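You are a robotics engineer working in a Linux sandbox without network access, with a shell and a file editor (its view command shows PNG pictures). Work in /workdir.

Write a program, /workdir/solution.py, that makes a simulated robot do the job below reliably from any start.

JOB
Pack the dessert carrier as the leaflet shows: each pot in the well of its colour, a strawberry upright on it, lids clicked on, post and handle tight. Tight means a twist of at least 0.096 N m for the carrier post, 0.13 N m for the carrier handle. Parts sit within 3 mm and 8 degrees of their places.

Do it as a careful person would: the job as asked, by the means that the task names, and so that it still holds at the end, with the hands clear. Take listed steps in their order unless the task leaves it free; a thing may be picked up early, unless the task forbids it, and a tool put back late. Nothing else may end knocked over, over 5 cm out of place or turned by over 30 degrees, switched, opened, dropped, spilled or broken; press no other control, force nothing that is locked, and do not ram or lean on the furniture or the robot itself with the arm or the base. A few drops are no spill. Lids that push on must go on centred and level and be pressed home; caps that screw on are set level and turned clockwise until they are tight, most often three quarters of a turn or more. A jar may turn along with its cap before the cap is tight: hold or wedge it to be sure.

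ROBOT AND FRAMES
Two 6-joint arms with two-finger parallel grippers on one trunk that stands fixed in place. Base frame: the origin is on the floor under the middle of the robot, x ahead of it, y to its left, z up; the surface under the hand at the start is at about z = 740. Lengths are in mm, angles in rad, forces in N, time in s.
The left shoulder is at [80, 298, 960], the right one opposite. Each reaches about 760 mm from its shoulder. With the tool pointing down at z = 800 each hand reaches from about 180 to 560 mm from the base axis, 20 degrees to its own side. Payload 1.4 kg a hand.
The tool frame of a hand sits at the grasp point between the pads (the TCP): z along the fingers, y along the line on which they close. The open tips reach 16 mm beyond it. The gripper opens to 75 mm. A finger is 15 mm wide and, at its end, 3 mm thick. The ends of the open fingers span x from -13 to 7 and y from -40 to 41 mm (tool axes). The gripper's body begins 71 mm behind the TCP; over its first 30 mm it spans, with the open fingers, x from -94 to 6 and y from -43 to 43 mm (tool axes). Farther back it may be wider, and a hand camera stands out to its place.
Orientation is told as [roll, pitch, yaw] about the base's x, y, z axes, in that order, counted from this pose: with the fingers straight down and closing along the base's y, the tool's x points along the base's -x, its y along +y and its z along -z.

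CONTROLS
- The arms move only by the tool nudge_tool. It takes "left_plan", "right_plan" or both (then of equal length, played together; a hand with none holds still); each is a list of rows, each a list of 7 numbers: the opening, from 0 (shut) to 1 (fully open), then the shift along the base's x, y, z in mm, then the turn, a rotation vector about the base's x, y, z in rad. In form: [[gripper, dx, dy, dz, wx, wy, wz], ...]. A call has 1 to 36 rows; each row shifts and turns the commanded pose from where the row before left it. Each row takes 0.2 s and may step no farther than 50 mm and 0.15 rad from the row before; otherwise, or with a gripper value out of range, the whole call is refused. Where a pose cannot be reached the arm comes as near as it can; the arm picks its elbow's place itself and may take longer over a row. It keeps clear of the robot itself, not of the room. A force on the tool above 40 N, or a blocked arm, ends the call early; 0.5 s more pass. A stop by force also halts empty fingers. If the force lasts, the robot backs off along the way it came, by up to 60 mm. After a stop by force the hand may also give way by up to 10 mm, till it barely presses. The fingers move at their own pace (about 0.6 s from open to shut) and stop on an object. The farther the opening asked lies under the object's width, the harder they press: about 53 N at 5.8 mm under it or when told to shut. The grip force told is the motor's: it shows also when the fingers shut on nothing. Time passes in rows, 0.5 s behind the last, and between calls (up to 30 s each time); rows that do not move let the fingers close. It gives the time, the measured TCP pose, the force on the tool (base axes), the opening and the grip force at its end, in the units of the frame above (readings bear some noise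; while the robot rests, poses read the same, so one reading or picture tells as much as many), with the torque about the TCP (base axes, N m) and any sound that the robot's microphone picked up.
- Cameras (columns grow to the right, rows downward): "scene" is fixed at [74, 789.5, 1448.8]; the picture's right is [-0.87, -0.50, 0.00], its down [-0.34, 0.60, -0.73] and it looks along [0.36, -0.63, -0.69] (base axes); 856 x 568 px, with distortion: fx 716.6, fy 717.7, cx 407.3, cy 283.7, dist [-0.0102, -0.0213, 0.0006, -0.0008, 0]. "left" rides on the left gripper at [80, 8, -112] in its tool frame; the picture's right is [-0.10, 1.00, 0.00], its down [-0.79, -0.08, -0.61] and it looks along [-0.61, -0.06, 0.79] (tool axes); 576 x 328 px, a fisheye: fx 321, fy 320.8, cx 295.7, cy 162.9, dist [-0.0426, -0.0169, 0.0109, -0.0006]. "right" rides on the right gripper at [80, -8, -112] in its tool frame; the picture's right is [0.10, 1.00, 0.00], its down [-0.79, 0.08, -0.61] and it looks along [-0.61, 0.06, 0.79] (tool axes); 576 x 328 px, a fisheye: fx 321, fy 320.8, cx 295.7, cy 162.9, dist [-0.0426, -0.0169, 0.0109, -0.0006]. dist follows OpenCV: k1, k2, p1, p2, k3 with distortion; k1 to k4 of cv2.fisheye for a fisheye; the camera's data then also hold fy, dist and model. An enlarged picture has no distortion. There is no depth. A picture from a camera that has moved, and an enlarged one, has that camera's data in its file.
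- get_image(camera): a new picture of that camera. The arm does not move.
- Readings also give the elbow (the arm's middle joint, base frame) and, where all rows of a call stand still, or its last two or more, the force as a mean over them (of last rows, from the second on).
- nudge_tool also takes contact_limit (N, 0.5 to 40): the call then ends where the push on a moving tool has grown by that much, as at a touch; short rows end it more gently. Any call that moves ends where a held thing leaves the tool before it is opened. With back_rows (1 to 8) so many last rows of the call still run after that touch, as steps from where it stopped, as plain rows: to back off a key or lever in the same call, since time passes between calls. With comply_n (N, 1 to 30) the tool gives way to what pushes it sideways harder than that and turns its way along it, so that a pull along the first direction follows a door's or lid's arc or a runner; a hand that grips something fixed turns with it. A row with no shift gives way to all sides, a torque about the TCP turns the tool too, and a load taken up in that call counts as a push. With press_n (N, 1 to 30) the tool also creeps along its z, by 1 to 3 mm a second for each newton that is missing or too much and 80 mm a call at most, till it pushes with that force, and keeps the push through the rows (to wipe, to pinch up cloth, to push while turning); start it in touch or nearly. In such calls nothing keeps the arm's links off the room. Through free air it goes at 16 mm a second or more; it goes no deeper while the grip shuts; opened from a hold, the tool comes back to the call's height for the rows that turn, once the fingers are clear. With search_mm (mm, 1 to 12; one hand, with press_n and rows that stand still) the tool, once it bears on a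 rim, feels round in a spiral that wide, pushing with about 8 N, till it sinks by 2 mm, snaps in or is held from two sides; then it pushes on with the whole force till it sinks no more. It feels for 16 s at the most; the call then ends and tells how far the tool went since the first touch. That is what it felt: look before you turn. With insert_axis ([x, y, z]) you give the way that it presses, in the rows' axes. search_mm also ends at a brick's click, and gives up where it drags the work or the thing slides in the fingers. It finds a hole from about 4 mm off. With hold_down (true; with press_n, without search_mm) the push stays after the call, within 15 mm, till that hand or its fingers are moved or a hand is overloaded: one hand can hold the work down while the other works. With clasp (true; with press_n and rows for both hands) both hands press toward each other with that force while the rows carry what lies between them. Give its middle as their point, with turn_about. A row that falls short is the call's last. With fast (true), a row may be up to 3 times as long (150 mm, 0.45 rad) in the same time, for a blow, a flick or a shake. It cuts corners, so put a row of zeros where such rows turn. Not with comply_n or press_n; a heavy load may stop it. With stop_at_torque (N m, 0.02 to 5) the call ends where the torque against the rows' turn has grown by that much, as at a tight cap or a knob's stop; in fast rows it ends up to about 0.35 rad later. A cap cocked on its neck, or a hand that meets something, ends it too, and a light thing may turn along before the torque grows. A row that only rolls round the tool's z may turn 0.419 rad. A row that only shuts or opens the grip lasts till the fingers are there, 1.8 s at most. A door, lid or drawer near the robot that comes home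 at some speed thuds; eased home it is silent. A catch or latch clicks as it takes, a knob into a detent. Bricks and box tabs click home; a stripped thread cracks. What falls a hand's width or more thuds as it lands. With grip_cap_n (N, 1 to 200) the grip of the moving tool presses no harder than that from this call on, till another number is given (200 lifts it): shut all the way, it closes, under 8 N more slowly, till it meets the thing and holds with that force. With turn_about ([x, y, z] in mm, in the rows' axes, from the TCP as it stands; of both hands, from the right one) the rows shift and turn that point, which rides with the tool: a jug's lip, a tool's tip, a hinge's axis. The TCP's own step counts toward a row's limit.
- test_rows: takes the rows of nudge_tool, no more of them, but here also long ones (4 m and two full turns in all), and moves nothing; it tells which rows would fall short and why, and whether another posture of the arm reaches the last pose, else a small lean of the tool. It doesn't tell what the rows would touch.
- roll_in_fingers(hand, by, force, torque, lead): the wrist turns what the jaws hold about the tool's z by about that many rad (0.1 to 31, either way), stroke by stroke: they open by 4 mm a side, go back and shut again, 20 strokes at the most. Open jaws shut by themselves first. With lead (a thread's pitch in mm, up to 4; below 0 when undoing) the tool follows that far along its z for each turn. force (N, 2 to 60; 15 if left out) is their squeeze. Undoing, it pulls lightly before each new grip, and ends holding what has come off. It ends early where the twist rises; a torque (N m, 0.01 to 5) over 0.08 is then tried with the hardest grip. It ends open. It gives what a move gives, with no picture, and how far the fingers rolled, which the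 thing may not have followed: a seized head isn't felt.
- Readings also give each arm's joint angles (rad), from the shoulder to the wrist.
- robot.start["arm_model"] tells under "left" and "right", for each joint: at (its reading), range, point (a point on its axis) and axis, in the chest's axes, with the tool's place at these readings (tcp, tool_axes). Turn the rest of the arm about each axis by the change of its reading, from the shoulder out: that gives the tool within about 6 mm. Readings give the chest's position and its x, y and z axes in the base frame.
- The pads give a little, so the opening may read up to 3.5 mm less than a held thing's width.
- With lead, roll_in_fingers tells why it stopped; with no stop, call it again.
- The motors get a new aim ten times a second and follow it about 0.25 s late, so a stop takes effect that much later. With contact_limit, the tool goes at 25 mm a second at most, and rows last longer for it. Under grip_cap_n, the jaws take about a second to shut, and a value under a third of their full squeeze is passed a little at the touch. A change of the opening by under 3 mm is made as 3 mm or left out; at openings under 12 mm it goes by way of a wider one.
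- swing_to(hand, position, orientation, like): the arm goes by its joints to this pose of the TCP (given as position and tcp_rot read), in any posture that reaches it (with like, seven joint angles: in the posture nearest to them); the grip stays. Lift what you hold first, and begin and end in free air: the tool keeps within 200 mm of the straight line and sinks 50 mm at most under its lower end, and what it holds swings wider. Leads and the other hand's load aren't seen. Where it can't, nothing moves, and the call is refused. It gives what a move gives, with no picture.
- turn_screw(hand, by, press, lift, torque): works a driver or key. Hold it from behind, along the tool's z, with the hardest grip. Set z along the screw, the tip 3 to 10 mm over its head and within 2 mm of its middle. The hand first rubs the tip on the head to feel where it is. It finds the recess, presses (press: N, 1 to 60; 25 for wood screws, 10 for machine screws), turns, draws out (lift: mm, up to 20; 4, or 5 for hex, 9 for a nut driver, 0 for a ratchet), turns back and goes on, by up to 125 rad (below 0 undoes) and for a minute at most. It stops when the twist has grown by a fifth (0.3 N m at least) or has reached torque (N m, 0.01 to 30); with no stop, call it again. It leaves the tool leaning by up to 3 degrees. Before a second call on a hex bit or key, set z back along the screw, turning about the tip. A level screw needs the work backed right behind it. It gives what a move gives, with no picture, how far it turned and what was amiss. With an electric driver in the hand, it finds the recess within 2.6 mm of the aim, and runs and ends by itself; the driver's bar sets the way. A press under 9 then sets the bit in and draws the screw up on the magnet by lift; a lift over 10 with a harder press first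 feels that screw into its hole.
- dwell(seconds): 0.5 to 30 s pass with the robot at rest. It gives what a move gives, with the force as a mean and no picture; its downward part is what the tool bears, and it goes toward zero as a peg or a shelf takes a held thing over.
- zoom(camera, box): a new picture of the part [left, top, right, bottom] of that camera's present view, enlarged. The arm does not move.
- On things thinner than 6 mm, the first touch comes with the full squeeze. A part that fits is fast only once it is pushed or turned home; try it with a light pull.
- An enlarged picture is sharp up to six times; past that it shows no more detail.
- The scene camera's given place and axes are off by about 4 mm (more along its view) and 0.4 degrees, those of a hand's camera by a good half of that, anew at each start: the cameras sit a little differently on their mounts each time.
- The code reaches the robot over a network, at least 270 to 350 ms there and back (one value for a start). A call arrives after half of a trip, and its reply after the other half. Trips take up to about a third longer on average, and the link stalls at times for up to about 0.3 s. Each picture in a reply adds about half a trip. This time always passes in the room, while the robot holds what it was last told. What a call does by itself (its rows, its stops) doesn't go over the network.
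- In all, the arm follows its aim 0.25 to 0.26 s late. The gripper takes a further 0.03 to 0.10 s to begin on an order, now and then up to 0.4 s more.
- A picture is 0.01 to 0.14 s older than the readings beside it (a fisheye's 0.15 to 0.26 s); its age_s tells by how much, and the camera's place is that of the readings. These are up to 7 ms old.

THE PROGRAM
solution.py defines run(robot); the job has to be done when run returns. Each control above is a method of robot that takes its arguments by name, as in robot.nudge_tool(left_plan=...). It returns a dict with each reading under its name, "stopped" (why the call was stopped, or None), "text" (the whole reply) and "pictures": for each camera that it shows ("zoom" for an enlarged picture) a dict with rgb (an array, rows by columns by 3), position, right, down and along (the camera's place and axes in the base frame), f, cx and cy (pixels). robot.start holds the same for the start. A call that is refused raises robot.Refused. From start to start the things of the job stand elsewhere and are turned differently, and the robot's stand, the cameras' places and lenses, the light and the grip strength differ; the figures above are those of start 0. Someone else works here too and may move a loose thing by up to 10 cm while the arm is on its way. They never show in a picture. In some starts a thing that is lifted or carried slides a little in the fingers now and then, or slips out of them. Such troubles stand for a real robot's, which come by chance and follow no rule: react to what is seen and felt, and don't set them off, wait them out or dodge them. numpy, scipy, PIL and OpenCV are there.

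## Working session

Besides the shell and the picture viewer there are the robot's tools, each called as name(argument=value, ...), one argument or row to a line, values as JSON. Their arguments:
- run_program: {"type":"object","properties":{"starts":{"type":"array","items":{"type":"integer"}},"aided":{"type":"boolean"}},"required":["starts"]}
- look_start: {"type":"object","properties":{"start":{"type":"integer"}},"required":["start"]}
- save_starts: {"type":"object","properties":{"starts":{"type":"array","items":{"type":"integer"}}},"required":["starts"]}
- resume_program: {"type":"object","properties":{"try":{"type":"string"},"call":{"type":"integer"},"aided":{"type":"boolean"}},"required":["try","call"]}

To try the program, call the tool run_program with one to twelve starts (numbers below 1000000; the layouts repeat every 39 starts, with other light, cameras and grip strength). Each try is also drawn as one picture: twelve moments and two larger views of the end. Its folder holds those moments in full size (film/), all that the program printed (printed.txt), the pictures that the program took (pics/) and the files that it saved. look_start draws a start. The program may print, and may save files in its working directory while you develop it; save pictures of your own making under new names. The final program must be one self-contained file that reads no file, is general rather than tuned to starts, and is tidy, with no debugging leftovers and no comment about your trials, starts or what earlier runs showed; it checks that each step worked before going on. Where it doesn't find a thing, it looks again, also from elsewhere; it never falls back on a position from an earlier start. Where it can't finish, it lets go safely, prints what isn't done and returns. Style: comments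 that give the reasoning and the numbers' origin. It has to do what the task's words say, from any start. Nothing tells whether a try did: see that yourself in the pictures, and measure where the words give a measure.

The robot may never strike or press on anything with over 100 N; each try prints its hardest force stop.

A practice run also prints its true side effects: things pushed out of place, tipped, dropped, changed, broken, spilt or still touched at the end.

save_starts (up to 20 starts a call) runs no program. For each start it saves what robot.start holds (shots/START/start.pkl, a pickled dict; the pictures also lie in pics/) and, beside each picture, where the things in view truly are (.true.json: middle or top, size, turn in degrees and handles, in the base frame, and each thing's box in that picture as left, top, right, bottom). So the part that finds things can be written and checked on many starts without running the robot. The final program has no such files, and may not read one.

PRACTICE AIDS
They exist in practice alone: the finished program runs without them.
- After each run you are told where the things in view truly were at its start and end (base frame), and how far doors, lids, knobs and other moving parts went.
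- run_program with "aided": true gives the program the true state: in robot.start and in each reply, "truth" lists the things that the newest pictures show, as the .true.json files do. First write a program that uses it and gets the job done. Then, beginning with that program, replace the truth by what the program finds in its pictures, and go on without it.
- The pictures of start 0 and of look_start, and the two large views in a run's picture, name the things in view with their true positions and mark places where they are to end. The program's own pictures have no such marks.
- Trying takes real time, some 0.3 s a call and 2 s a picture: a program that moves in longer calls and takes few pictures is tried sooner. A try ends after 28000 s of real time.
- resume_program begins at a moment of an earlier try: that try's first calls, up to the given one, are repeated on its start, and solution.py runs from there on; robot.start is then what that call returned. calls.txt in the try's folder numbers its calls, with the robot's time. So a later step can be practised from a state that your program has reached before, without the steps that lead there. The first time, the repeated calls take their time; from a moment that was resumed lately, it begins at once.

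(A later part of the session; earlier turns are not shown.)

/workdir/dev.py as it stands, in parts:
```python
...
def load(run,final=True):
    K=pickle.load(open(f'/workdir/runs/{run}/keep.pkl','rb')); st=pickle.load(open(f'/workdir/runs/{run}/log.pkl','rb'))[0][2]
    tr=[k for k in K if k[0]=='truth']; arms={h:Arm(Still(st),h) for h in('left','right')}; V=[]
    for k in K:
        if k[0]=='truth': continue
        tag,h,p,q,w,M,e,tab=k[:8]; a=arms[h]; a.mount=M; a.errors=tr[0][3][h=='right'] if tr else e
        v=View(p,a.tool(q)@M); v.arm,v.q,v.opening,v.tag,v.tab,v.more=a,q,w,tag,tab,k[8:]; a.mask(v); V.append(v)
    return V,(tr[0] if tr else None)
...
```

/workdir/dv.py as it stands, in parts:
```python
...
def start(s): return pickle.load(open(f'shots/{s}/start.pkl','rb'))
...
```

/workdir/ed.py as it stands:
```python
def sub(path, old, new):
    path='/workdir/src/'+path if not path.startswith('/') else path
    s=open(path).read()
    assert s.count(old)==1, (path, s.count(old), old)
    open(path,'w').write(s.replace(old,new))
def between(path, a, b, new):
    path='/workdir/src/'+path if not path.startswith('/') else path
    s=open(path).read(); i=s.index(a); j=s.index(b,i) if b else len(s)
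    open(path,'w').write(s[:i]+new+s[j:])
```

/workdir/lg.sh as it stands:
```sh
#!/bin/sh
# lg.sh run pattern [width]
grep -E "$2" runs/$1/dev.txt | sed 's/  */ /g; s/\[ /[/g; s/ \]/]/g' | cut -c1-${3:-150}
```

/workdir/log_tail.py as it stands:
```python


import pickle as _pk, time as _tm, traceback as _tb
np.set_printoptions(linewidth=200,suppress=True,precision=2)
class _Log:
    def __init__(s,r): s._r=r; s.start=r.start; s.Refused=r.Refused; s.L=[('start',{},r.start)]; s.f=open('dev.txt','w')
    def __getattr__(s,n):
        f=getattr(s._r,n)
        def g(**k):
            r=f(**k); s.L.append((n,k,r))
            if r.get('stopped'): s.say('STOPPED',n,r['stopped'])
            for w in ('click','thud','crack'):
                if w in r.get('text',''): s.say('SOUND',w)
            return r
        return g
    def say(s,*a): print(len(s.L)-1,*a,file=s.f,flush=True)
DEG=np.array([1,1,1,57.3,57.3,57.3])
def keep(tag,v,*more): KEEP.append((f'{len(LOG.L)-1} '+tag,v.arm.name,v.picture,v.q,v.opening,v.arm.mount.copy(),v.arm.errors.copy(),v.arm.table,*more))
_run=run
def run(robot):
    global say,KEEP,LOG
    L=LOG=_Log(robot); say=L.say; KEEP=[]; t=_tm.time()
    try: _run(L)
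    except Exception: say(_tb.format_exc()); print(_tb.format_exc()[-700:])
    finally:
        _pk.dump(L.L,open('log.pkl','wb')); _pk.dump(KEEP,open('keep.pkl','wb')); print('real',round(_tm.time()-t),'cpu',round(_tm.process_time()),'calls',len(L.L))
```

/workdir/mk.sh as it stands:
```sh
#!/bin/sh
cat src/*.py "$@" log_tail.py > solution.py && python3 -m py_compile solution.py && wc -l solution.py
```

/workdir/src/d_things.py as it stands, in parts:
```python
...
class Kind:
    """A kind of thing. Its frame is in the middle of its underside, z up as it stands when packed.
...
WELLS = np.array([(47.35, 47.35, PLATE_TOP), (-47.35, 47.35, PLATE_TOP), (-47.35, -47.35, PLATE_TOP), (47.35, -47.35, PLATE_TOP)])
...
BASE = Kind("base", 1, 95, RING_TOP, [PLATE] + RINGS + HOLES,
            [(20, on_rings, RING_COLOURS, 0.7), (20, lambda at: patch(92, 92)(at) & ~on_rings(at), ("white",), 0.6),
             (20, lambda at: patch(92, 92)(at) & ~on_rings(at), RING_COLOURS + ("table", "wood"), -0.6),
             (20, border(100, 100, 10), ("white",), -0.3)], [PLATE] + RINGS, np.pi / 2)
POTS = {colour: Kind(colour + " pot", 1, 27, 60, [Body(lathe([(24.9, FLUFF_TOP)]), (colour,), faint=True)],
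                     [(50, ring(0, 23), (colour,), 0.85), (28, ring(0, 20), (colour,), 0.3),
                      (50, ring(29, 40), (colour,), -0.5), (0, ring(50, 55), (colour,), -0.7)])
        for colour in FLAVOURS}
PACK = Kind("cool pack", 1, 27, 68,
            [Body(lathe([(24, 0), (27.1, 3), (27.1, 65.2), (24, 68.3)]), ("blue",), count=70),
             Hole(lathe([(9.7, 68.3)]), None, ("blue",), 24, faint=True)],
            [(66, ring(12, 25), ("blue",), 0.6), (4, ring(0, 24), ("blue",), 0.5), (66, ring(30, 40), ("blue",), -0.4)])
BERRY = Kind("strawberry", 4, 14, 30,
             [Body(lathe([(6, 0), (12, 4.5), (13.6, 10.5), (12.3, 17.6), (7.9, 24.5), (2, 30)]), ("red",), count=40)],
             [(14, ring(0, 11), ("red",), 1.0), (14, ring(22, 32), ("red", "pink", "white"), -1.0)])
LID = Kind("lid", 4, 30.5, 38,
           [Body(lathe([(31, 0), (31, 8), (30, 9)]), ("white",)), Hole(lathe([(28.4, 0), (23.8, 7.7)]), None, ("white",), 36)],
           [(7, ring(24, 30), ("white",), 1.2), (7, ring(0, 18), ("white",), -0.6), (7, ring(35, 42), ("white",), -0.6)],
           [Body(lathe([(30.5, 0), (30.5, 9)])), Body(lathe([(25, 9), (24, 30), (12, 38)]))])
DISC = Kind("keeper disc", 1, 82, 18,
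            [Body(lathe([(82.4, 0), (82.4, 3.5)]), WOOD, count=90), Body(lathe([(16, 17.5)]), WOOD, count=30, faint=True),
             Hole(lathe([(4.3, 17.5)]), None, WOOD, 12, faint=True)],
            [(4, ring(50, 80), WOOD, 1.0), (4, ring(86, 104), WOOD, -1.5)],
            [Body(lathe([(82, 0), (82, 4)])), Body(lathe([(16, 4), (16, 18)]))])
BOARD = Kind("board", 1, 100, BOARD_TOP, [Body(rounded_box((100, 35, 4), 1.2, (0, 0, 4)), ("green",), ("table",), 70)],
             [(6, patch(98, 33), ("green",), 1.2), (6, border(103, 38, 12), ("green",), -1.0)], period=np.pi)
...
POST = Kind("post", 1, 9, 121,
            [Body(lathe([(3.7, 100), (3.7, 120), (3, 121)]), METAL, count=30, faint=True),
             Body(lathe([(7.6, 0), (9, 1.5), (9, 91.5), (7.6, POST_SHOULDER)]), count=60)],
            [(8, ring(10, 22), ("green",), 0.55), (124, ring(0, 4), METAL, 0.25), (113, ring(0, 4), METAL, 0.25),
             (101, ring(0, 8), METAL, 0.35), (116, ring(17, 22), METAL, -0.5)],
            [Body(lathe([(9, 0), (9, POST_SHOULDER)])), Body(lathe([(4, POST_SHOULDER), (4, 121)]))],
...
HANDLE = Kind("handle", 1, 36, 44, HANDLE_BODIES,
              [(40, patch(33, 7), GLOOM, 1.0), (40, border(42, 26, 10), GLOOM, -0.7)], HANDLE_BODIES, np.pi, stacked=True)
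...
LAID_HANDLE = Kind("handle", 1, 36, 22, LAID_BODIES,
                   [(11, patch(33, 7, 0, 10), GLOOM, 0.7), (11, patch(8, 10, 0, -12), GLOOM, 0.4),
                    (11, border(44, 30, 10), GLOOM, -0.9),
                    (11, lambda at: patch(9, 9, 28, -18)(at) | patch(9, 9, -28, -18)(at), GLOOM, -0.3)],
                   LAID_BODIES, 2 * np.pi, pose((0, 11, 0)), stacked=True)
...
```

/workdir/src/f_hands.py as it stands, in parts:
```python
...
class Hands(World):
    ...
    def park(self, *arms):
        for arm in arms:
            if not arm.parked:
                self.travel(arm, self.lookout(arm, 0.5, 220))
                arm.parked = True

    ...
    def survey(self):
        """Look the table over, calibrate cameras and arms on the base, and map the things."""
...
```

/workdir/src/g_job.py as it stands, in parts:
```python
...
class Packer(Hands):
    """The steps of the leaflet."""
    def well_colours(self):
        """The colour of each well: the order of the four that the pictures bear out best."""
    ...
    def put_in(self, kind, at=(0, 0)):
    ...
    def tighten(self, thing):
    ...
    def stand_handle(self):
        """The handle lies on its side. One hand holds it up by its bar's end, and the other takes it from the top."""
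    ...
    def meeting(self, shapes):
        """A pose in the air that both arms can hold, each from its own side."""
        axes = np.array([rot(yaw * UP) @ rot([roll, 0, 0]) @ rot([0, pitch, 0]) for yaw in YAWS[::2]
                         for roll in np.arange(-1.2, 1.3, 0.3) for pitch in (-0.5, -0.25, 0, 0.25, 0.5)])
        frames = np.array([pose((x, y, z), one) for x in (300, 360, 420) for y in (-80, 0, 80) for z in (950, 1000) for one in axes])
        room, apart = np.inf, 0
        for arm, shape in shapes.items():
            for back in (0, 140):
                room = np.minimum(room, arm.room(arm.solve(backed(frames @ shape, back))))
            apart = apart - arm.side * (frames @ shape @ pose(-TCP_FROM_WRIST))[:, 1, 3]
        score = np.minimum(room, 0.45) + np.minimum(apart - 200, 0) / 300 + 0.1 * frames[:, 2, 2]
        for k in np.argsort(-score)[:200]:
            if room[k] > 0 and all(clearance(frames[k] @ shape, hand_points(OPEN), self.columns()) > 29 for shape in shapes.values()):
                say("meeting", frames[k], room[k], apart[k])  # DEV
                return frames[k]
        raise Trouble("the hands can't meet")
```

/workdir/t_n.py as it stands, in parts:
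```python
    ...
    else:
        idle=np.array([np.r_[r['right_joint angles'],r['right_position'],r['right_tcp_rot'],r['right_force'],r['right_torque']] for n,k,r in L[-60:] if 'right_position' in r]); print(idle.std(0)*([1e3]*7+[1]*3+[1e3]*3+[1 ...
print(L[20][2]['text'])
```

```bash
cd /workdir && python3 - <<'E'
from ed import *
sub('g_job.py',"score = np.minimum(room, 0.45) + np.minimum(apart - 200, 0) / 300","score = 2.5 * np.minimum(room, 0.3) + np.minimum(apart - 200, 0) / 300")
import dv
for s in (8,9,10,19,23,7,1,30,15,14): print(s,dv.start(s)['right_position'])
E
cat >> log_tail.py <<'E'

import copyreg as _cr, os as _os
class _P(_pk.Pickler):
    def persistent_id(s,o):
        if o is LOG: return ('robot',)
        if isinstance(o,Kind): return ('kind',_KINDS.index(o))
        if isinstance(o,type) and o.__name__ in globals() and globals()[o.__name__] is o and o.__module__==Kind.__module__: return ('cls',o.__name__)
        if isinstance(o,View): return ('none',)
class _U(_pk.Unpickler):
    def persistent_load(s,p): return {'robot':lambda:LOG,'kind':lambda:_KINDS[p[1]],'cls':lambda:globals()[p[1]],'none':lambda:None}[p[0]]()
_KINDS=[BASE,BOARD,POST,PACK,*POTS.values(),BERRY,LID,DISC,LAID_HANDLE,HANDLE]+[k for k in list(globals().values()) if isinstance(k,Kind)]
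def checkpoint(W,tag):
    say('CKPT',tag,LOG.L[-1][2].get('t'))
    with open(f'ck_{len(LOG.L)-1}.pkl','wb') as f: _P(f).dump(W)
def restore(path): return _U(open(path,'rb')).load()
E
cat > ex9.py <<'E'


def run(robot):
    W=Packer(robot); W.survey(); W.colours=colours=W.well_colours(); checkpoint(W,'survey')
    if robot.start['right_position'][1]<-330:
        W.tighten(W.put_in(POST)); checkpoint(W,'post')
        W.put_in(PACK)
        for c,w in zip(colours,WELLS): W.put_in(POTS[c],w)
        checkpoint(W,'pots')
        for w in WELLS: W.put_in(BERRY,w)
        checkpoint(W,'berries')
        for w in WELLS: W.put_in(LID,w)
        checkpoint(W,'lids')
        W.put_in(DISC); W.stand_handle()
    else:
        W.stand_handle(); W.tighten(W.put_in(POST)); W.put_in(DISC)
    checkpoint(W,'disc')
    W.tighten(W.put_in(HANDLE)); W.park(*W.arms)
E
./mk.sh ex9.py
```

```text
8 [301.5, -141.7, 959.0]
9 [252.6, -97.5, 1002.4]
10 [286.1, -423.6, 957.7]
19 [320.6, -83.1, 960.2]
23 [310.4, -116.8, 988.3]
7 [313.5, -106.1, 958.4]
1 [263.4, -66.5, 1010.7]
30 [261.7, -82.6, 1008.9]
15 [268.7, -456.2, 980.6]
14 [268.4, -30.9, 959.3]
1760 solution.py
```

```bash
cd /workdir && sed -i "s/if robot.start\['right_position'\]\[1\]<-330:/if not -330<robot.start['right_position'][1]<-90:/" ex9.py && ./mk.sh ex9.py
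```

```text
1760 solution.py
```

run_program(
  starts=[8,9,23,10,15,19],
  aided=true,
)

```text
start 8: the program ran to its end; ended at 600 s after 241 calls; force stops 0; side effects: none; picture: runs/013_start8/film.png
truly, at the start (base frame, mm): carrier base middle [375.0, -35.0, 754.0], turned -55.0 degrees; strawberry fluff pot middle [319.0, 392.0, 770.0], turned 106.0 degrees; small strawberry middle [405.0, 167.0, 755.0], turned 113.0 degrees; lemon fluff pot middle [532.0, 290.0, 770.0], turned -57.0 degrees; small strawberry middle [331.0, 208.0, 761.0], turned -43.0 degrees; chocolate fluff pot middle [530.0, 202.0, 770.0], turned 109.0 degrees; small strawberry middle [406.0, 347.0, 755.0], turned 98.0 degrees; blueberry fluff pot middle [566.0, 83.0, 770.0], turned -14.0 degrees; small strawberry middle [240.0, 144.0, 755.0], turned 15.0 degrees; cool pack middle [466.0, 431.0, 774.0], turned -56.0 degrees; keeper disc middle [560.0, -286.0, 749.0], turned -91.0 degrees; dome lid middle [241.0, -230.0, 759.0], turned 107.0 degrees; dome lid middle [282.0, -340.0, 759.0], turned -97.0 degrees; dome lid middle [380.0, -216.0, 759.0], turned -90.0 degrees; dome lid middle [405.0, -320.0, 759.0], turned 50.0 degrees; carrier post middle [358.0, -481.0, 808.0], turned -71.0 degrees
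truly, at the end (base frame, mm): carrier base middle [375.0, -35.0, 754.0], turned -55.0 degrees; strawberry fluff pot middle [319.0, 392.0, 770.0], turned 106.0 degrees; small strawberry middle [405.0, 167.0, 755.0], turned 113.0 degrees; lemon fluff pot middle [532.0, 290.0, 770.0], turned -57.0 degrees; small strawberry middle [331.0, 208.0, 761.0], turned -43.0 degrees; chocolate fluff pot middle [530.0, 202.0, 770.0], turned 109.0 degrees; small strawberry middle [406.0, 347.0, 755.0], turned 98.0 degrees; blueberry fluff pot middle [566.0, 83.0, 770.0], turned -14.0 degrees; small strawberry middle [240.0, 144.0, 755.0], turned 15.0 degrees; cool pack middle [466.0, 431.0, 774.0], turned -56.0 degrees; keeper disc middle [374.0, -35.0, 855.0], turned -50.0 degrees; dome lid middle [241.0, -230.0, 759.0], turned 107.0 degrees; dome lid middle [282.0, -340.0, 759.0], turned -97.0 degrees; dome lid middle [380.0, -216.0, 759.0], turned -90.0 degrees; dome lid middle [405.0, -320.0, 759.0], turned 50.0 degrees; carrier post middle [375.0, -35.0, 816.0], turned 88.0 degrees
Traceback (most recent call last):
  File "solution.py", line 1742, in run
    try: _run(L)
         ~~~~^^^
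  File "solution.py", line 1717, in run
    W.stand_handle(); W.tighten(W.put_in(POST)); W.put_in(DISC)
                                                 ~~~~~~~~^^^^^^
  File "solution.py", line 1606, in put_in
    return self.release(arm, seat)
           ~~~~~~~~~~~~^^^^^^^^^^^
  File "solution.py", line 1587, in release
    base = self.sight_base(view, thing)
  File "solution.py", line 1314, in sight_base
    raise Trouble("the carrier base is not where it was")
<run_path>.Trouble: the carrier base is not where it was

real 1120 cpu 131 calls 242

start 9: the program ran to its end; ended at 94 s after 40 calls; force stops 0; side effects: none; picture: runs/013_start9/film.png
truly, at the start (base frame, mm): carrier base middle [410.0, -34.0, 754.0], turned -93.0 degrees; strawberry fluff pot middle [559.0, 314.0, 770.0], turned -58.0 degrees; small strawberry middle [572.0, 199.0, 755.0], turned 103.0 degrees; lemon fluff pot middle [412.0, 286.0, 770.0], turned -98.0 degrees; small strawberry middle [267.0, 46.0, 755.0], turned 15.0 degrees; chocolate fluff pot middle [581.0, 18.0, 770.0], turned -57.0 degrees; small strawberry middle [517.0, 229.0, 755.0], turned -72.0 degrees; blueberry fluff pot middle [431.0, 171.0, 770.0], turned 113.0 degrees; small strawberry middle [230.0, 244.0, 755.0], turned -111.0 degrees; cool pack middle [418.0, 378.0, 774.0], turned -96.0 degrees; keeper disc middle [541.0, -260.0, 749.0], turned -89.0 degrees; dome lid middle [251.0, -215.0, 759.0], turned -32.0 degrees; dome lid middle [390.0, -264.0, 759.0], turned 125.0 degrees; dome lid middle [265.0, -333.0, 759.0], turned -31.0 degrees; dome lid middle [592.0, -95.0, 759.0], turned -9.0 degrees; carrier post middle [356.0, -434.0, 808.0], turned -104.0 degrees
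truly, at the end (base frame, mm): carrier base middle [410.0, -34.0, 754.0], turned -93.0 degrees; strawberry fluff pot middle [559.0, 314.0, 770.0], turned -58.0 degrees; small strawberry middle [572.0, 199.0, 755.0], turned 103.0 degrees; lemon fluff pot middle [412.0, 286.0, 770.0], turned -98.0 degrees; small strawberry middle [267.0, 46.0, 755.0], turned 15.0 degrees; chocolate fluff pot middle [581.0, 18.0, 770.0], turned -57.0 degrees; small strawberry middle [517.0, 229.0, 755.0], turned -72.0 degrees; blueberry fluff pot middle [431.0, 171.0, 770.0], turned 113.0 degrees; small strawberry middle [230.0, 244.0, 755.0], turned -111.0 degrees; cool pack middle [418.0, 378.0, 774.0], turned -96.0 degrees; keeper disc middle [541.0, -260.0, 749.0], turned -89.0 degrees; dome lid middle [251.0, -215.0, 759.0], turned -32.0 degrees; dome lid middle [390.0, -264.0, 759.0], turned 125.0 degrees; dome lid middle [265.0, -333.0, 759.0], turned -31.0 degrees; dome lid middle [592.0, -95.0, 759.0], turned -9.0 degrees; carrier post middle [356.0, -434.0, 808.0], turned -104.0 degrees
Traceback (most recent call last):
  File "solution.py", line 1742, in run
    try: _run(L)
         ~~~~^^^
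  File "solution.py", line 1717, in run
    W.stand_handle(); W.tighten(W.put_in(POST)); W.put_in(DISC)
    ~~~~~~~~~~~~~~^^
  File "solution.py", line 1660, in stand_handle
    giver = self.fetch(LAID_HANDLE, np.zeros((2, len(LEANS))))
  File "solution.py", line 1490, in fetch
    raise Trouble(f"the {kind.name} is out of reach")
<run_path>.Trouble: the handle is out of reach

real 117 cpu 21 calls 41

start 23: the program ran to its end; ended at 610 s after 244 calls; force stops 0; side effects: none; picture: runs/013_start23/film.png
truly, at the start (base frame, mm): carrier base middle [326.0, 66.0, 754.0], turned 109.0 degrees; strawberry fluff pot middle [432.0, 336.0, 770.0], turned -47.0 degrees; small strawberry middle [439.0, 501.0, 755.0], turned -112.0 degrees; lemon fluff pot middle [520.0, 318.0, 770.0], turned -106.0 degrees; small strawberry middle [430.0, 242.0, 755.0], turned -165.0 degrees; chocolate fluff pot middle [508.0, 214.0, 770.0], turned -130.0 degrees; small strawberry middle [551.0, 108.0, 755.0], turned -69.0 degrees; blueberry fluff pot middle [335.0, 295.0, 770.0], turned 12.0 degrees; small strawberry middle [219.0, 225.0, 761.0], turned 39.0 degrees; cool pack middle [257.0, 495.0, 774.0], turned 95.0 degrees; keeper disc middle [510.0, -179.0, 749.0], turned -90.0 degrees; dome lid middle [260.0, -150.0, 759.0], turned 173.0 degrees; dome lid middle [454.0, -457.0, 759.0], turned 2.0 degrees; dome lid middle [345.0, -122.0, 759.0], turned 11.0 degrees; dome lid middle [544.0, 29.0, 759.0], turned 145.0 degrees; carrier post middle [331.0, -317.0, 808.0], turned -88.0 degrees
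truly, at the end (base frame, mm): carrier base middle [327.0, 66.0, 754.0], turned 109.0 degrees; strawberry fluff pot middle [432.0, 336.0, 770.0], turned -47.0 degrees; small strawberry middle [439.0, 501.0, 755.0], turned -112.0 degrees; lemon fluff pot middle [520.0, 318.0, 770.0], turned -106.0 degrees; small strawberry middle [430.0, 242.0, 755.0], turned -165.0 degrees; chocolate fluff pot middle [508.0, 214.0, 770.0], turned -130.0 degrees; small strawberry middle [551.0, 108.0, 755.0], turned -69.0 degrees; blueberry fluff pot middle [335.0, 295.0, 770.0], turned 12.0 degrees; small strawberry middle [219.0, 225.0, 761.0], turned 39.0 degrees; cool pack middle [257.0, 495.0, 774.0], turned 95.0 degrees; keeper disc middle [326.0, 65.0, 855.0], turned -59.0 degrees; dome lid middle [260.0, -150.0, 759.0], turned 173.0 degrees; dome lid middle [454.0, -457.0, 759.0], turned 2.0 degrees; dome lid middle [345.0, -122.0, 759.0], turned 11.0 degrees; dome lid middle [544.0, 29.0, 759.0], turned 145.0 degrees; carrier post middle [327.0, 66.0, 816.0], turned 54.0 degrees
Traceback (most recent call last):
  File "solution.py", line 1742, in run
    try: _run(L)
         ~~~~^^^
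  File "solution.py", line 1717, in run
    W.stand_handle(); W.tighten(W.put_in(POST)); W.put_in(DISC)
                                                 ~~~~~~~~^^^^^^
  File "solution.py", line 1606, in put_in
    return self.release(arm, seat)
           ~~~~~~~~~~~~^^^^^^^^^^^
  File "solution.py", line 1587, in release
    base = self.sight_base(view, thing)
  File "solution.py", line 1314, in sight_base
    raise Trouble("the carrier base is not where it was")
<run_path>.Trouble: the carrier base is not where it was

real 1126 cpu 108 calls 245

start 10: the simulator could not run this start; take another

start 15: the simulator could not run this start; take another

start 19: the program ran to its end; ended at 711 s after 309 calls; force stops 0; side effects: none; picture: runs/013_start19/film.png
truly, at the start (base frame, mm): carrier base middle [399.0, 39.0, 754.0], turned -7.0 degrees; strawberry fluff pot middle [352.0, 234.0, 770.0], turned 64.0 degrees; small strawberry middle [249.0, 105.0, 755.0], turned -82.0 degrees; lemon fluff pot middle [452.0, 315.0, 770.0], turned 33.0 degrees; small strawberry middle [190.0, 187.0, 755.0], turned -163.0 degrees; chocolate fluff pot middle [443.0, 198.0, 770.0], turned -98.0 degrees; small strawberry middle [217.0, -28.0, 755.0], turned 152.0 degrees; blueberry fluff pot middle [335.0, 460.0, 770.0], turned 43.0 degrees; small strawberry middle [566.0, 375.0, 755.0], turned -44.0 degrees; cool pack middle [334.0, 341.0, 774.0], turned -178.0 degrees; keeper disc middle [495.0, -170.0, 749.0], turned -90.0 degrees; dome lid middle [236.0, -123.0, 759.0], turned -102.0 degrees; dome lid middle [231.0, -217.0, 759.0], turned 5.0 degrees; dome lid middle [329.0, -127.0, 759.0], turned -90.0 degrees; dome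 lid middle [334.0, -221.0, 759.0], turned -80.0 degrees; carrier post middle [255.0, -309.0, 808.0], turned -90.0 degrees
truly, at the end (base frame, mm): carrier base middle [399.0, 39.0, 754.0], turned -7.0 degrees; strawberry fluff pot middle [346.0, -1.0, 785.0], turned 116.0 degrees; small strawberry middle [348.0, -1.0, 822.0], turned -130.0 degrees; lemon fluff pot middle [439.0, -13.0, 785.0], turned 16.0 degrees; small strawberry middle [190.0, 187.0, 755.0], turned -163.0 degrees; chocolate fluff pot middle [453.0, 80.0, 785.0], turned 155.0 degrees; small strawberry middle [217.0, -28.0, 755.0], turned 152.0 degrees; blueberry fluff pot middle [358.0, 92.0, 785.0], turned -54.0 degrees; small strawberry middle [358.0, 91.0, 822.0], turned -101.0 degrees; cool pack middle [399.0, 39.0, 789.0], turned 135.0 degrees; keeper disc middle [495.0, -170.0, 749.0], turned -90.0 degrees; dome lid middle [236.0, -123.0, 759.0], turned -102.0 degrees; dome lid middle [231.0, -217.0, 759.0], turned 5.0 degrees; dome lid middle [329.0, -127.0, 759.0], turned -90.0 degrees; dome lid middle [334.0, -221.0, 759.0], turned -80.0 degrees; carrier post middle [399.0, 39.0, 816.0], turned 47.0 degrees
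Traceback (most recent call last):
  File "solution.py", line 1742, in run
    try: _run(L)
         ~~~~^^^
  File "solution.py", line 1711, in run
    for w in WELLS: W.put_in(BERRY,w)
                    ~~~~~~~~^^^^^^^^^
  File "solution.py", line 1597, in put_in
    arm = self.fetch(kind, self.uses(kind, seat))
  File "solution.py", line 1490, in fetch
    raise Trouble(f"the {kind.name} is out of reach")
<run_path>.Trouble: the strawberry is out of reach

real 1190 cpu 122 calls 310
```

```bash
cd /workdir; nproc; free -g | head -2; ls runs | tail -8; ./lg.sh 013_start8 '.' 190 | sed -n '/CKPT survey/,$p' | grep -vE "travel" | head -150
```

```text
2
               total        used        free      shared  buff/cache   available
Mem:               3           0           3           0           0           3
012_start8
012_start9
013_start10
013_start15
013_start19
013_start23
013_start8
013_start9
40 CKPT survey None
40 plan handle [451.18 -471.81 740.28] 2.7 True right 0.0 1
42 hover handle [-3.66 1.52 -0.1 -0.01 0.01 1.14]
44 near 0.46 32 [1.82 2.79 0.41 -0. 0. -1.04]
52 grip handle 17.2 35.4 -0.7 [0.6 0.23 -5.21 -0.16 -0.43 -0.14]
54 held handle 0.28 16 [0.72 -0.03 -0.8 -0.03 0.56 0.17] [0.76 0.35 1.78 0.56 1.67 0.52]
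54 meeting [[0.91 0.4 0.07 300.]
 [-0.28 0.48 0.83 0.]
 [0.3 -0.78 0.55 950.]
 [0. 0. 0. 1.]] 0.1385247561088767 206.12122737466723
58 offer 0.71 30 [-3.07 -2.81 8.11 0.47 -0.54 -0.02]
60 near 0.94 30 [-0.67 -0.54 -0.67 0.01 0.04 0.11]
64 grip handle 19.2 35.1 -0.6 [-0.54 0.13 0.04 -0.28 -0.09 -0.25]
70 held handle 0.85 23 [-1.44 0.17 1.21 -0.02 0.71 0.02] [0.53 0.34 1.18 0.57 1.35 0.49]
71 aim [2.72 -3.7]
72 aim [0.95 -1.65]
73 dip [0. 0.] [-0.04 0.21 1.63 -0.23 0.31 -0.08] [-0.84 0.18 4.69]
76 plan post [367.23 -477.13 748.09] 0.4 True right 0.26 33
79 hover post [0.72 -1.35 -0.08 -0.01 0.02 0.]
81 near 0.8 64 [0.76 0.7 -0.3 0.02 -0.03 0.]
86 grip post 16.9 31.1 0.1 [0.25 0.48 -0.67 0.16 -0.33 0.05]
87 put 0.4 12
89 held post 0.88 57 [-0.17 0.04 -0.03 0.17 -0.53 -0.04] [1.12 0.18 1.34 0.23 0.77 0.56]
89 base 0.84 232 [-0.82 1.66 0.3 0.1 -0.26 0.18] [0.26 0.3 0.37 0.23 0.22 0.15]
91 aim [4.52 3.69]
92 aim [-1.53 -1.33]
93 aim [-1.11 -1.07]
94 aim [0.79 0.47]
95 aim [-2.2 -1.88]
96 aim [0.68 0.67]
97 dip [0. 0.] [-0.35 -3.17 3.41 -1.07 0.71 -0.15] [-1.42 -1.44 0.43]
98 lower [-0.47 -2.41 2.94 -1.02 0.65 -0.1] [-1. -1.41 6.96]
99 turn 180 True [1.19 -2.9 -0.27 -0.97 0.32 179.67] [-1.06 -1.18 2.96] [-0.03 0.12 0.05] 16.9 [-0.03, 0.12, 0.05] [-2.8 34.09 -0.56 4.61 6.36 8.16]
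100 pull 2.4 3.7 [2.34 1.82 -2.39]
104 base 0.89 203 [-0.2 -0.98 0.67 0.16 0.02 -0.3] [0.35 0.35 0.62 0.33 0.29 0.24]
104 CHECK post 0.54 41 [-0.19 -1.22 0.59 0.08 -0.01 -0.]
104 stroke 0.6 1 0.13 15
106 base 0.91 229 [0.37 -0.23 -0.04 -0.1 -0.21 0.28] [0.29 0.32 0.65 0.3 0.31 0.19]
106 hover post [0.37 -0.23 0. 0. 0. 0.28]
108 near 0.78 60 [-1.33 1.7 0.64 0. -0.05 -0.]
112 grip post 16.9 32.0 0.5 [-0.35 -0.59 -0.3 -0. 0.11 -0.19]
113 turn 180 True [3.43 -5.21 -0.48 -0.99 1.22 179.87] [2.13 0.81 1.76] [0.05 0.03 0.04] 16.9 [0.05, 0.03, 0.04] [-0.88 -16.58 17.67 8.17 -1.04 13.05]
116 stroke 0.6 1 0.13 33
118 base 0.93 235 [-0.25 0.67 0.78 -0.01 -0.18 0.05] [0.3 0.34 0.66 0.3 0.31 0.2]
118 hover post [-0.25 0.67 0. 0. 0. 0.05]
120 near 0.74 56 [-0.76 1.03 0.42 0.05 -0.09 -0.]
125 grip post 17.0 25.8 0.2 [-0.87 -0.53 0.27 -0.3 0.85 0.32]
126 turn 180 True [2.23 -4.31 -0.27 -0.81 0.73 179.94] [1.96 -0.11 1.54] [0.25 -0.21 0.05] 17.0 [0.25, -0.21, 0.05] [-1.48 -14.03 15.57 7.98 -14.19 13.47]
129 stroke 0.6 1 0.13 15
131 base 0.95 236 [-0.29 0.07 0.67 -0.01 -0.19 -0.03] [0.3 0.31 0.65 0.3 0.3 0.19]
131 hover post [-0.29 0.07 0. 0. 0. -0.03]
133 near 0.78 59 [-0.22 0.82 0.26 0.03 -0.06 -0.]
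137 grip post 16.9 30.5 0.1 [-0.25 -1.2 -1.63 -0.14 0.21 -0.05]
138 turn 180 True [2.69 -4.44 -0.61 0.88 -1.11 -179.83] [1.68 0.41 2.13] [0.16 -0.06 0.05] 16.9 [0.16, -0.06, 0.05] [-2.69 -15.12 19.28 7.55 0.25 16.03]
141 stroke 0.6 1 0.13 33
143 base 0.93 238 [0.17 0.19 0.67 0.01 -0.2 -0.01] [0.29 0.33 0.65 0.3 0.31 0.19]
143 hover post [0.17 0.19 0. 0. 0. -0.01]
145 near 0.71 54 [-0.55 0.17 0.46 0.02 -0.05 -0.]
150 grip post 16.9 30.6 0.4 [-0.7 -0.35 -0.57 -0.15 -0.18 -0.06]
151 turn 180 True [3.02 -4. -0.15 0.98 -1.03 -179.81] [1.87 0.96 2.18] [0.04 0.01 0.1] 16.9 [0.04, 0.01, 0.1] [-3.02 -14.23 19.56 8.08 0.62 15.96]
154 stroke 0.6 1 0.13 15
156 base 0.92 227 [0.12 -0.46 0.17 -0.02 -0.19 0.01] [0.29 0.33 0.63 0.3 0.31 0.19]
156 hover post [0.12 -0.46 0. 0. 0. 0.01]
158 near 0.72 54 [0.18 -0.1 0.1 0.03 -0.06 0.]
162 grip post 16.9 29.9 0.1 [-0.69 -0.5 -0.53 -0.22 0.17 -0.07]
163 turn 180 True [1.37 -1.73 -0.79 0.98 -0.07 -179.67] [1.79 1.08 1.61] [0.15 -0.03 0.01] 16.9 [0.15, -0.03, 0.01] [-4.36 -8.49 6.79 22.03 8.5 16.21]
166 stroke 0.6 1 0.26 33
168 base 0.95 219 [-0.28 0.46 0.1 -0.02 -0.13 -0.06] [0.35 0.38 0.65 0.3 0.29 0.23]
168 hover post [-0.28 0.46 0. 0. 0. -0.06]
170 near 0.81 65 [0. 0.18 -0.09 0.06 -0.09 0.]
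174 grip post 16.9 30.2 -0.0 [-0.54 -0.67 -0.69 -0.17 -0.02 -0.21]
175 turn 180 True [1.59 -2.91 -0.79 0.2 -0.32 -179.71] [-1.6 -1.2 1.92] [0.07 0.01 0.03] 16.9 [0.07, 0.01, 0.03] [-0.76 23.7 -7.22 8.82 7.32 20.47]
178 stroke 0.6 1 0.26 15
180 base 0.92 202 [1.66 -1.65 0.02 -0.01 -0.17 -0.21] [0.35 0.4 0.67 0.32 0.31 0.26]
180 hover post [1.66 -1.65 0. 0. 0. -0.21]
182 near 0.86 70 [-1.28 1.44 0.06 0.08 -0.07 0.]
186 grip post 16.9 30.8 0.1 [-0.47 -0.14 -0.28 -0.09 0.18 -0.32]
187 turn 180 True [0.1 -1.78 -0.76 0.2 -0.12 -178.98] [-1.27 -1.59 1.28] [0.06 0.11 0.22] 16.9 [0.06, 0.11, 0.22] [-4.47 28.17 -14.53 15.47 8.4 29.51]
190 stroke 0.5 1 0.26 33
192 base 0.93 209 [0.21 0.29 -0.03 0.01 -0.17 -0.02] [0.36 0.38 0.66 0.31 0.31 0.25]
192 hover post [0.21 0.29 0. 0. 0. -0.02]
194 near 0.85 68 [-1.47 0.99 -0.06 0.08 -0.08 0.]
199 grip post 16.9 30.3 0.2 [-0.52 0.23 0.47 0.18 0.01 -0.4]
200 STOPPED nudge_tool stopped in row 3 (right hand): the torque grew by the amount asked; the commanded pose is now the measured one
201 turn 180 False [0.4 0.55 -0.02 0.39 -0.11 -9.17] [-0.2 0.1 0.1] [-0.04 0.01 0.] 16.9 [-0.03, 0.02, -0.21] [0.43 -0.13 0.2 -1.95 0.8 7.8]
204 stroke 0.5 1 0.26 34
206 base 0.95 209 [-0.61 -0.69 0.02 -0.06 -0.11 -0.03] [0.37 0.36 0.66 0.32 0.3 0.25]
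206 hover post [-0.61 -0.69 0. 0. 0. -0.03]
208 near 0.89 71 [-0.66 1.41 0.38 0.06 -0.07 -0.]
212 grip post 16.9 31.0 0.2 [-1.13 0.66 -0.39 -0.12 0.19 0.02]
213 STOPPED nudge_tool stopped in row 3 (right hand): the torque grew by the amount asked; the commanded pose is now the measured one
214 turn 180 False [0.46 0.04 0.33 0.13 -0.2 -4.48] [1.8 0.6 0.8] [-0.12 0.14 0.04] 16.9 [-0.15, 0.21, -0.2] [0.05 1.43 -1.54 0.96 -0.03 3.37]
217 plan keeper disc [568.43 -278.59 740.22] 0.1 True right 0.26 0
219 hover keeper disc [-1.51 -1.43 1.12 0.01 -0.07 0.]
221 near 0.85 79 [0.32 0.7 0.22 0.03 -0.06 0.]
228 grip keeper disc 31.1 35.8 0.3 [0.25 0.35 -1.04 0.13 -0.02 0.05]
229 put 0.1 0
231 held keeper disc 0.84 69 [1.31 0.01 2.22 0.06 -0.75 -0.02] [0.42 0.33 0.27 0.29 0.36 0.56]
233 aim [0.71 1.42]
234 aim [-0.62 0.7]
235 aim [-0.43 0.49]
236 dip [0. 0.] [-0.54 -1.69 18.91 -0.88 1.88 -0.26] [-0.2 0.56 0.02]
237 lower [-1.34 -0.64 -0.75 -0.65 2.06 -0.17] [-0.18 -0.15 5.6]
241 base 0.0 0 [0. 0. 0. 0. 0. 0.] [4. 4. 3. 0.46 0.46 1.72]
241 Traceback (most recent call last):
 File "solution.py", line 1742, in run
 try: _run(L)
 ~~~~^^^
 File "solution.py", line 1717, in run
 W.stand_handle(); W.tighten(W.put_in(POST)); W.put_in(DISC)
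 ~~~~~~~~^^^^^^
 File "solution.py", line 1606, in put_in
 return self.release(arm, seat)
 ~~~~~~~~~~~~^^^^^^^^^^^
 File "solution.py", line 1587, in release
 base = self.sight_base(view, thing)
 File "solution.py", line 1314, in sight_base
 raise Trouble("the carrier base is not where it was")
<run_path>.Trouble: the carrier base is not where it was
```

View /workdir/runs/013_start8/film.png

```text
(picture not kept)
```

```bash
cd /workdir && ls -la runs/013_start10 runs/013_start15 runs/013_start19 | head -50; tail -5 runs/013_start10/dev.txt; ./lg.sh 013_start19 '.' 170 | sed -n '/CKPT post/,$p' | grep -vE "travel|hover" | head -120
```

```text
runs/013_start10:
total 444
drwxr-xr-x  4 agent agent   4096 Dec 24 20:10 .
drwxr-xr-x 35 agent agent   4096 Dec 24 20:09 ..
drwxr-xr-x  2 agent agent   4096 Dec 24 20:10 .link
-rw-r--r--  1 agent agent 337979 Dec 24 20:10 ck_40.pkl
-rw-r--r--  1 agent agent   2424 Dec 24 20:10 dev.txt
drwxr-xr-x  2 agent agent   4096 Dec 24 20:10 pics
-rw-r--r--  1 agent agent      0 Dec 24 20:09 printed.txt
-rw-r--r--  1 agent agent  92394 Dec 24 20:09 solution.py

runs/013_start15:
total 440
drwxr-xr-x  4 agent agent   4096 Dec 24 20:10 .
drwxr-xr-x 35 agent agent   4096 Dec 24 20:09 ..
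drwxr-xr-x  2 agent agent   4096 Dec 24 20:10 .link
-rw-r--r--  1 agent agent 335602 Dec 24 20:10 ck_40.pkl
-rw-r--r--  1 agent agent   2663 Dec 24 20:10 dev.txt
drwxr-xr-x  2 agent agent   4096 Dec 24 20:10 pics
-rw-r--r--  1 agent agent      0 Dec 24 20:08 printed.txt
-rw-r--r--  1 agent agent  92394 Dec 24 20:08 solution.py

runs/013_start19:
total 80108
drwxr-xr-x  4 agent agent     4096 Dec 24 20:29 .
drwxr-xr-x 35 agent agent     4096 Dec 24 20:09 ..
-rw-r--r--  1 agent agent     6883 Jan  1  1970 calls.txt
-rw-r--r--  1 agent agent   354329 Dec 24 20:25 ck_163.pkl
-rw-r--r--  1 agent agent   356968 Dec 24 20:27 ck_268.pkl
-rw-r--r--  1 agent agent   340336 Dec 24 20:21 ck_40.pkl
-rw-r--r--  1 agent agent    14758 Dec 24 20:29 dev.txt
drwxr-xr-x  2 agent agent     4096 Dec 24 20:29 film
-rw-r--r--  1 agent agent  1483963 Jan  1  1970 film.png
-rw-r--r--  1 agent agent 37973617 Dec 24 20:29 keep.pkl
-rw-r--r--  1 agent agent 41368296 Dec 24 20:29 log.pkl
drwxr-xr-x  2 agent agent     4096 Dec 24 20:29 pics
-rw-r--r--  1 agent agent      494 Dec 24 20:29 printed.txt
-rw-r--r--  1 agent agent    92394 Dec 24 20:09 solution.py
38 travel right 0 -4.0 [266.77   1.89 969.22]
40 cal right 0.79 274 [-1.66 -1.47 -0.31 -0.32  0.2   0.2 ]
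40 world [('cool', 273, 477, 739, 2.0), ('purp', 477, 72, 739, 2.5), ('brow', 328, 318, 739, 2.5), ('stra', 438, 230, 740, 2.5), ('stra', 489, 183, 740, 2.5), ('stra', 406, 361, 740, 2.5), ('stra', 471, 458, 740, 2.5), ('lid', 781, 536, 740, 1.0), ('yell', 543, 374, 739, 2.5), ('pink', 516, -24, 739, 2.5), ('lid', 389, -241, 739, 2.5), ('lid', 767, 570, 740, 1.0), ('keep', 552, -175, 740, 2.5), ('lid', 244, -238, 740, 1.0), ('hand', 308, -346, 740, 2.5), ('lid', 256, -488, 739, 1.0), ('lid', 528, -396, 739, 2.5)] [296.27  29.11]
40 CKPT survey None
40 travel right 0 -4.0 [ 206.34 -436.33 1020.  ]
163 CKPT post 400.5
163 plan cool pack [317.57 346.61 739.91] 0.1 True left 0.26 0
167 near 1.0 94 [-0.02 -0.56 1.49 0.04 -0.01 -0.]
171 grip cool pack 53.8 26.1 -0.9 [0.14 -0.36 -0.15 0.05 0.1 -0.09]
172 put 0.1 23
174 held cool pack 1.0 81 [-0.45 -0.04 -0.76 0.08 -0.1 -0.02] [0.49 0.23 0.56 0.34 0.51 0.56]
174 base 0.93 160 [-2.03 -0.4 -0.03 -0.1 0.09 -0.2] [0.44 0.43 0.74 0.36 0.32 0.23]
176 aim [1.98 -1.3]
177 aim [-0.54 -0.04]
178 dip [0. 0.] [-0.68 2.97 81.18 1.54 1.58 0.27] [-0.59 0.63 -0.84]
179 lower [-0.83 3.17 0.64 0.41 0.52 0.25] [-0.08 0.35 8.92]
183 base 0.73 222 [1.36 3.8 2.69 -0.19 -0.01 0.29] [0.24 0.27 0.39 0.18 0.17 0.16]
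183 CHECK cool pack 0.89 55 [-0.1 0.43 -0.3 -0.05 -0. -0.]
183 plan purple pot [316.74 467.67 739.6] 0.2 True left 0.4 5
187 near 0.82 49 [0.05 -0.37 1.15 0. -0.02 0.]
192 grip purple pot 53.1 16.3 1.0 [-1.19 0.31 -1.03 0.38 0.03 -0.14]
193 put -0.6 18
195 held purple pot 1.0 48 [-0.62 -0.14 -1.15 0.11 -0.61 -0.05] [0.96 0.31 1.31 0.48 0.69 0.56]
195 base 0.86 170 [-2.22 -2.28 1.58 -0.16 -0.09 -0.16] [0.37 0.38 0.36 0.29 0.25 0.24]
197 aim [3.05 -1.8]
198 aim [0.46 -0.68]
199 dip [0. 0.] [0.78 0.1 1.7 0.41 0.51 0.24] [0.66 -0.35 -0.39]
200 lower [0.93 -0.12 -0.19 0.34 0.59 0.29] [-0.71 0.79 3.88]
204 base 0.75 242 [2. 1.71 2.26 -0.12 -0.1 0.17] [0.34 0.36 0.4 0.26 0.22 0.19]
204 CHECK purple pot 0.78 47 [0.01 -0.11 -0.05 -0. 0.01 0.]
204 plan pink pot [336.62 238. 740.01] 0.1 True left 0.26 34
208 near 0.85 51 [-1.52 -1.09 0.91 0.01 -0.03 0.]
212 grip pink pot 53.1 15.6 -1.0 [0.49 -0.53 0.6 0.05 -0.05 0.08]
213 put -0.2 33
215 held pink pot 0.91 42 [-0.62 -0.04 -1.18 0.03 -0.8 -0.01] [0.99 0.35 1.34 0.51 0.81 0.57]
215 base 0.89 155 [-0.18 -1.49 0.93 -0.27 -0.23 -0.2] [0.37 0.27 0.4 0.27 0.3 0.21]
217 aim [3.22 -1.24]
218 aim [1.85 -2.29]
219 aim [-2.51 1.81]
220 aim [0.05 -1.02]
221 dip [0. 0.] [0.74 3.16 -0.5 1.13 0.15 0.06] [-0.32 0.89 1.77]
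222 lower [1.11 1.81 0.13 0.89 0.09 0.01] [-0.27 0.8 1.09]
226 base 0.74 228 [0.91 -0.35 2.37 -0.44 -0.38 -0.05] [0.37 0.27 0.45 0.23 0.26 0.2]
226 CHECK pink pot 0.9 54 [0.32 0.01 -0.24 -0. 0.05 0.]
226 plan yellow pot [438.76 322.19 740.21] 0.0 True left 0.26 0
230 near 0.87 52 [0.28 1.08 1.1 -0.01 -0.03 0.]
234 grip yellow pot 53.4 15.8 -1.8 [0.66 -0.74 1.22 -0.08 -0.17 -0.13]
235 put 0.6 26
237 held yellow pot 0.96 44 [-0.72 -0.13 -1.16 0.06 -0.3 -0.02] [0.97 0.31 1.26 0.51 0.8 0.57]
237 base 0.65 96 [-2.12 0.77 0.67 -0.2 -0.23 0.25] [0.39 0.24 0.37 0.13 0.19 0.27]
238 aim [0.61 -3.47]
239 aim [-0.42 0.16]
240 dip [0. 0.] [0.87 0.67 -1.25 0.48 0.52 0.04] [-1.04 1.49 1.85]
241 lower [1.43 0.19 1.38 0.3 0.55 0.03] [-1.1 1.19 -1.9]
245 base 0.73 113 [0.35 -0.35 2.51 -0.17 -0.41 -0.28] [0.54 0.3 0.53 0.18 0.24 0.35]
245 CHECK yellow pot 0.92 55 [-0.22 -0.71 -0.75 0.12 0. 0.]
245 plan brown pot [429.65 203.19 739.96] 0.1 True left 0.26 34
249 near 0.73 44 [0.07 0.15 0.53 -0.01 -0.01 -0.]
255 grip brown pot 53.4 16.4 -1.1 [0.73 -0.73 0.15 0.27 -0.53 -0.07]
256 put 0.0 17
258 held brown pot 0.55 26 [-0.98 -0.07 -1.15 0.01 -0.65 -0.] [1.07 0.44 1.45 0.55 0.98 0.57]
258 base 0.81 159 [-0.08 -0.72 1.24 -0.2 -0.03 0.] [0.43 0.35 0.38 0.26 0.29 0.26]
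260 aim [2.02 -1.]
261 aim [0.24 -1.77]
262 aim [-0.1 -1.08]
263 dip [0. 0.] [-1.32 1.66 -0.47 0.18 1.13 0.27] [0.25 -0.44 -0.25]
264 lower [0.08 -0.01 -0.3 -0.21 0.87 0.29] [-0.25 0.36 -0.71]
268 base 0.77 263 [1.89 3.04 2.72 -0.16 -0.1 0.28] [0.42 0.3 0.4 0.23 0.24 0.2]
268 CHECK brown pot 0.82 49 [-0.07 -0.25 -0.5 -0.04 -0.06 -0.]
268 CKPT pots None
268 plan strawberry [547.95 381.27 740.05] 0.0 True left 0.26 1
272 near 0.6 24 [-0.12 -0.49 0.08 0. -0. -0.]
276 grip strawberry 25.0 4.6 0.3 [-0.16 1.36 -0.93 -0.07 -0.13 0.19]
277 put -0.6 22
279 held strawberry 0.6 15 [-1.33 -0.05 -0.56 0.01 -0.22 -0.] [0.92 0.43 1.51 0.57 1.69 0.57]
279 base 0.83 221 [-2.34 -3.57 2.67 -0.22 -0.04 -0.33] [0.34 0.36 0.47 0.22 0.21 0.19]
281 aim [2.84 -1.56]
282 aim [-0.7 -0.38]
283 dip [0. 0.] [-0.31 1.21 -2.69 0.27 0.6 0.18] [-0.46 0.34 2.37]
287 base 0.79 310 [1.85 3.06 2.67 -0.12 -0. 0.34] [0.32 0.31 0.38 0.21 0.19 0.17]
287 CHECK strawberry 0.68 27 [-0.2 0.72 -0.09 -0.01 -0.01 -0.]
287 plan strawberry [232.71 106.82 740.08] 0.4 True right 0.26 9
292 near 0.52 21 [0.4 1.28 0.7 -0. -0. 0.]
296 grip strawberry 25.9 6.6 2.5 [-0.44 1.28 0.75 0.16 -0.02 0.13]
297 put -0.6 23
299 held strawberry 0.44 11 [-0.58 -0.07 -0.3 0.01 -0.03 -0.] [0.97 0.41 1.61 0.57 1.69 0.57]
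299 base 0.83 233 [0.65 -4.6 -0. 0.1 -0.27 -0.53] [0.32 0.29 0.36 0.21 0.21 0.2]
301 aim [1.91 2.]
302 aim [-0.85 -0.31]
303 aim [-0.84 -0.78]
304 aim [-0.79 -0.2]
305 dip [0. 0.] [0.81 0.42 -0.22 -0.34 0.19 -0.13] [-0.69 -0.3 4.27]
309 base 0.75 295 [-1.01 2.08 1.28 0.09 -0.35 0.26] [0.3 0.32 0.39 0.21 0.21 0.18]
309 CHECK strawberry 0.6 24 [-0. -0.67 -0.03 0. -0.01 -0.]
309 plan strawberry [200.92 -24.73 740.04] 100.0 True left 0.26 5
309 Traceback (most recent call last):
 File "solution.py", line 1742, in run
 try: _run(L)
 ~~~~^^^
 File "solution.py", line 1711, in run
 for w in WELLS: W.put_in(BERRY,w)
 ~~~~~~~~^^^^^^^^^
 File "solution.py", line 1597, in put_in
 arm = self.fetch(kind, self.uses(kind, seat))
 File "solution.py", line 1490, in fetch
 raise Trouble(f"the {kind.name} is out of reach")
<run_path>.Trouble: the strawberry is out of reach
```

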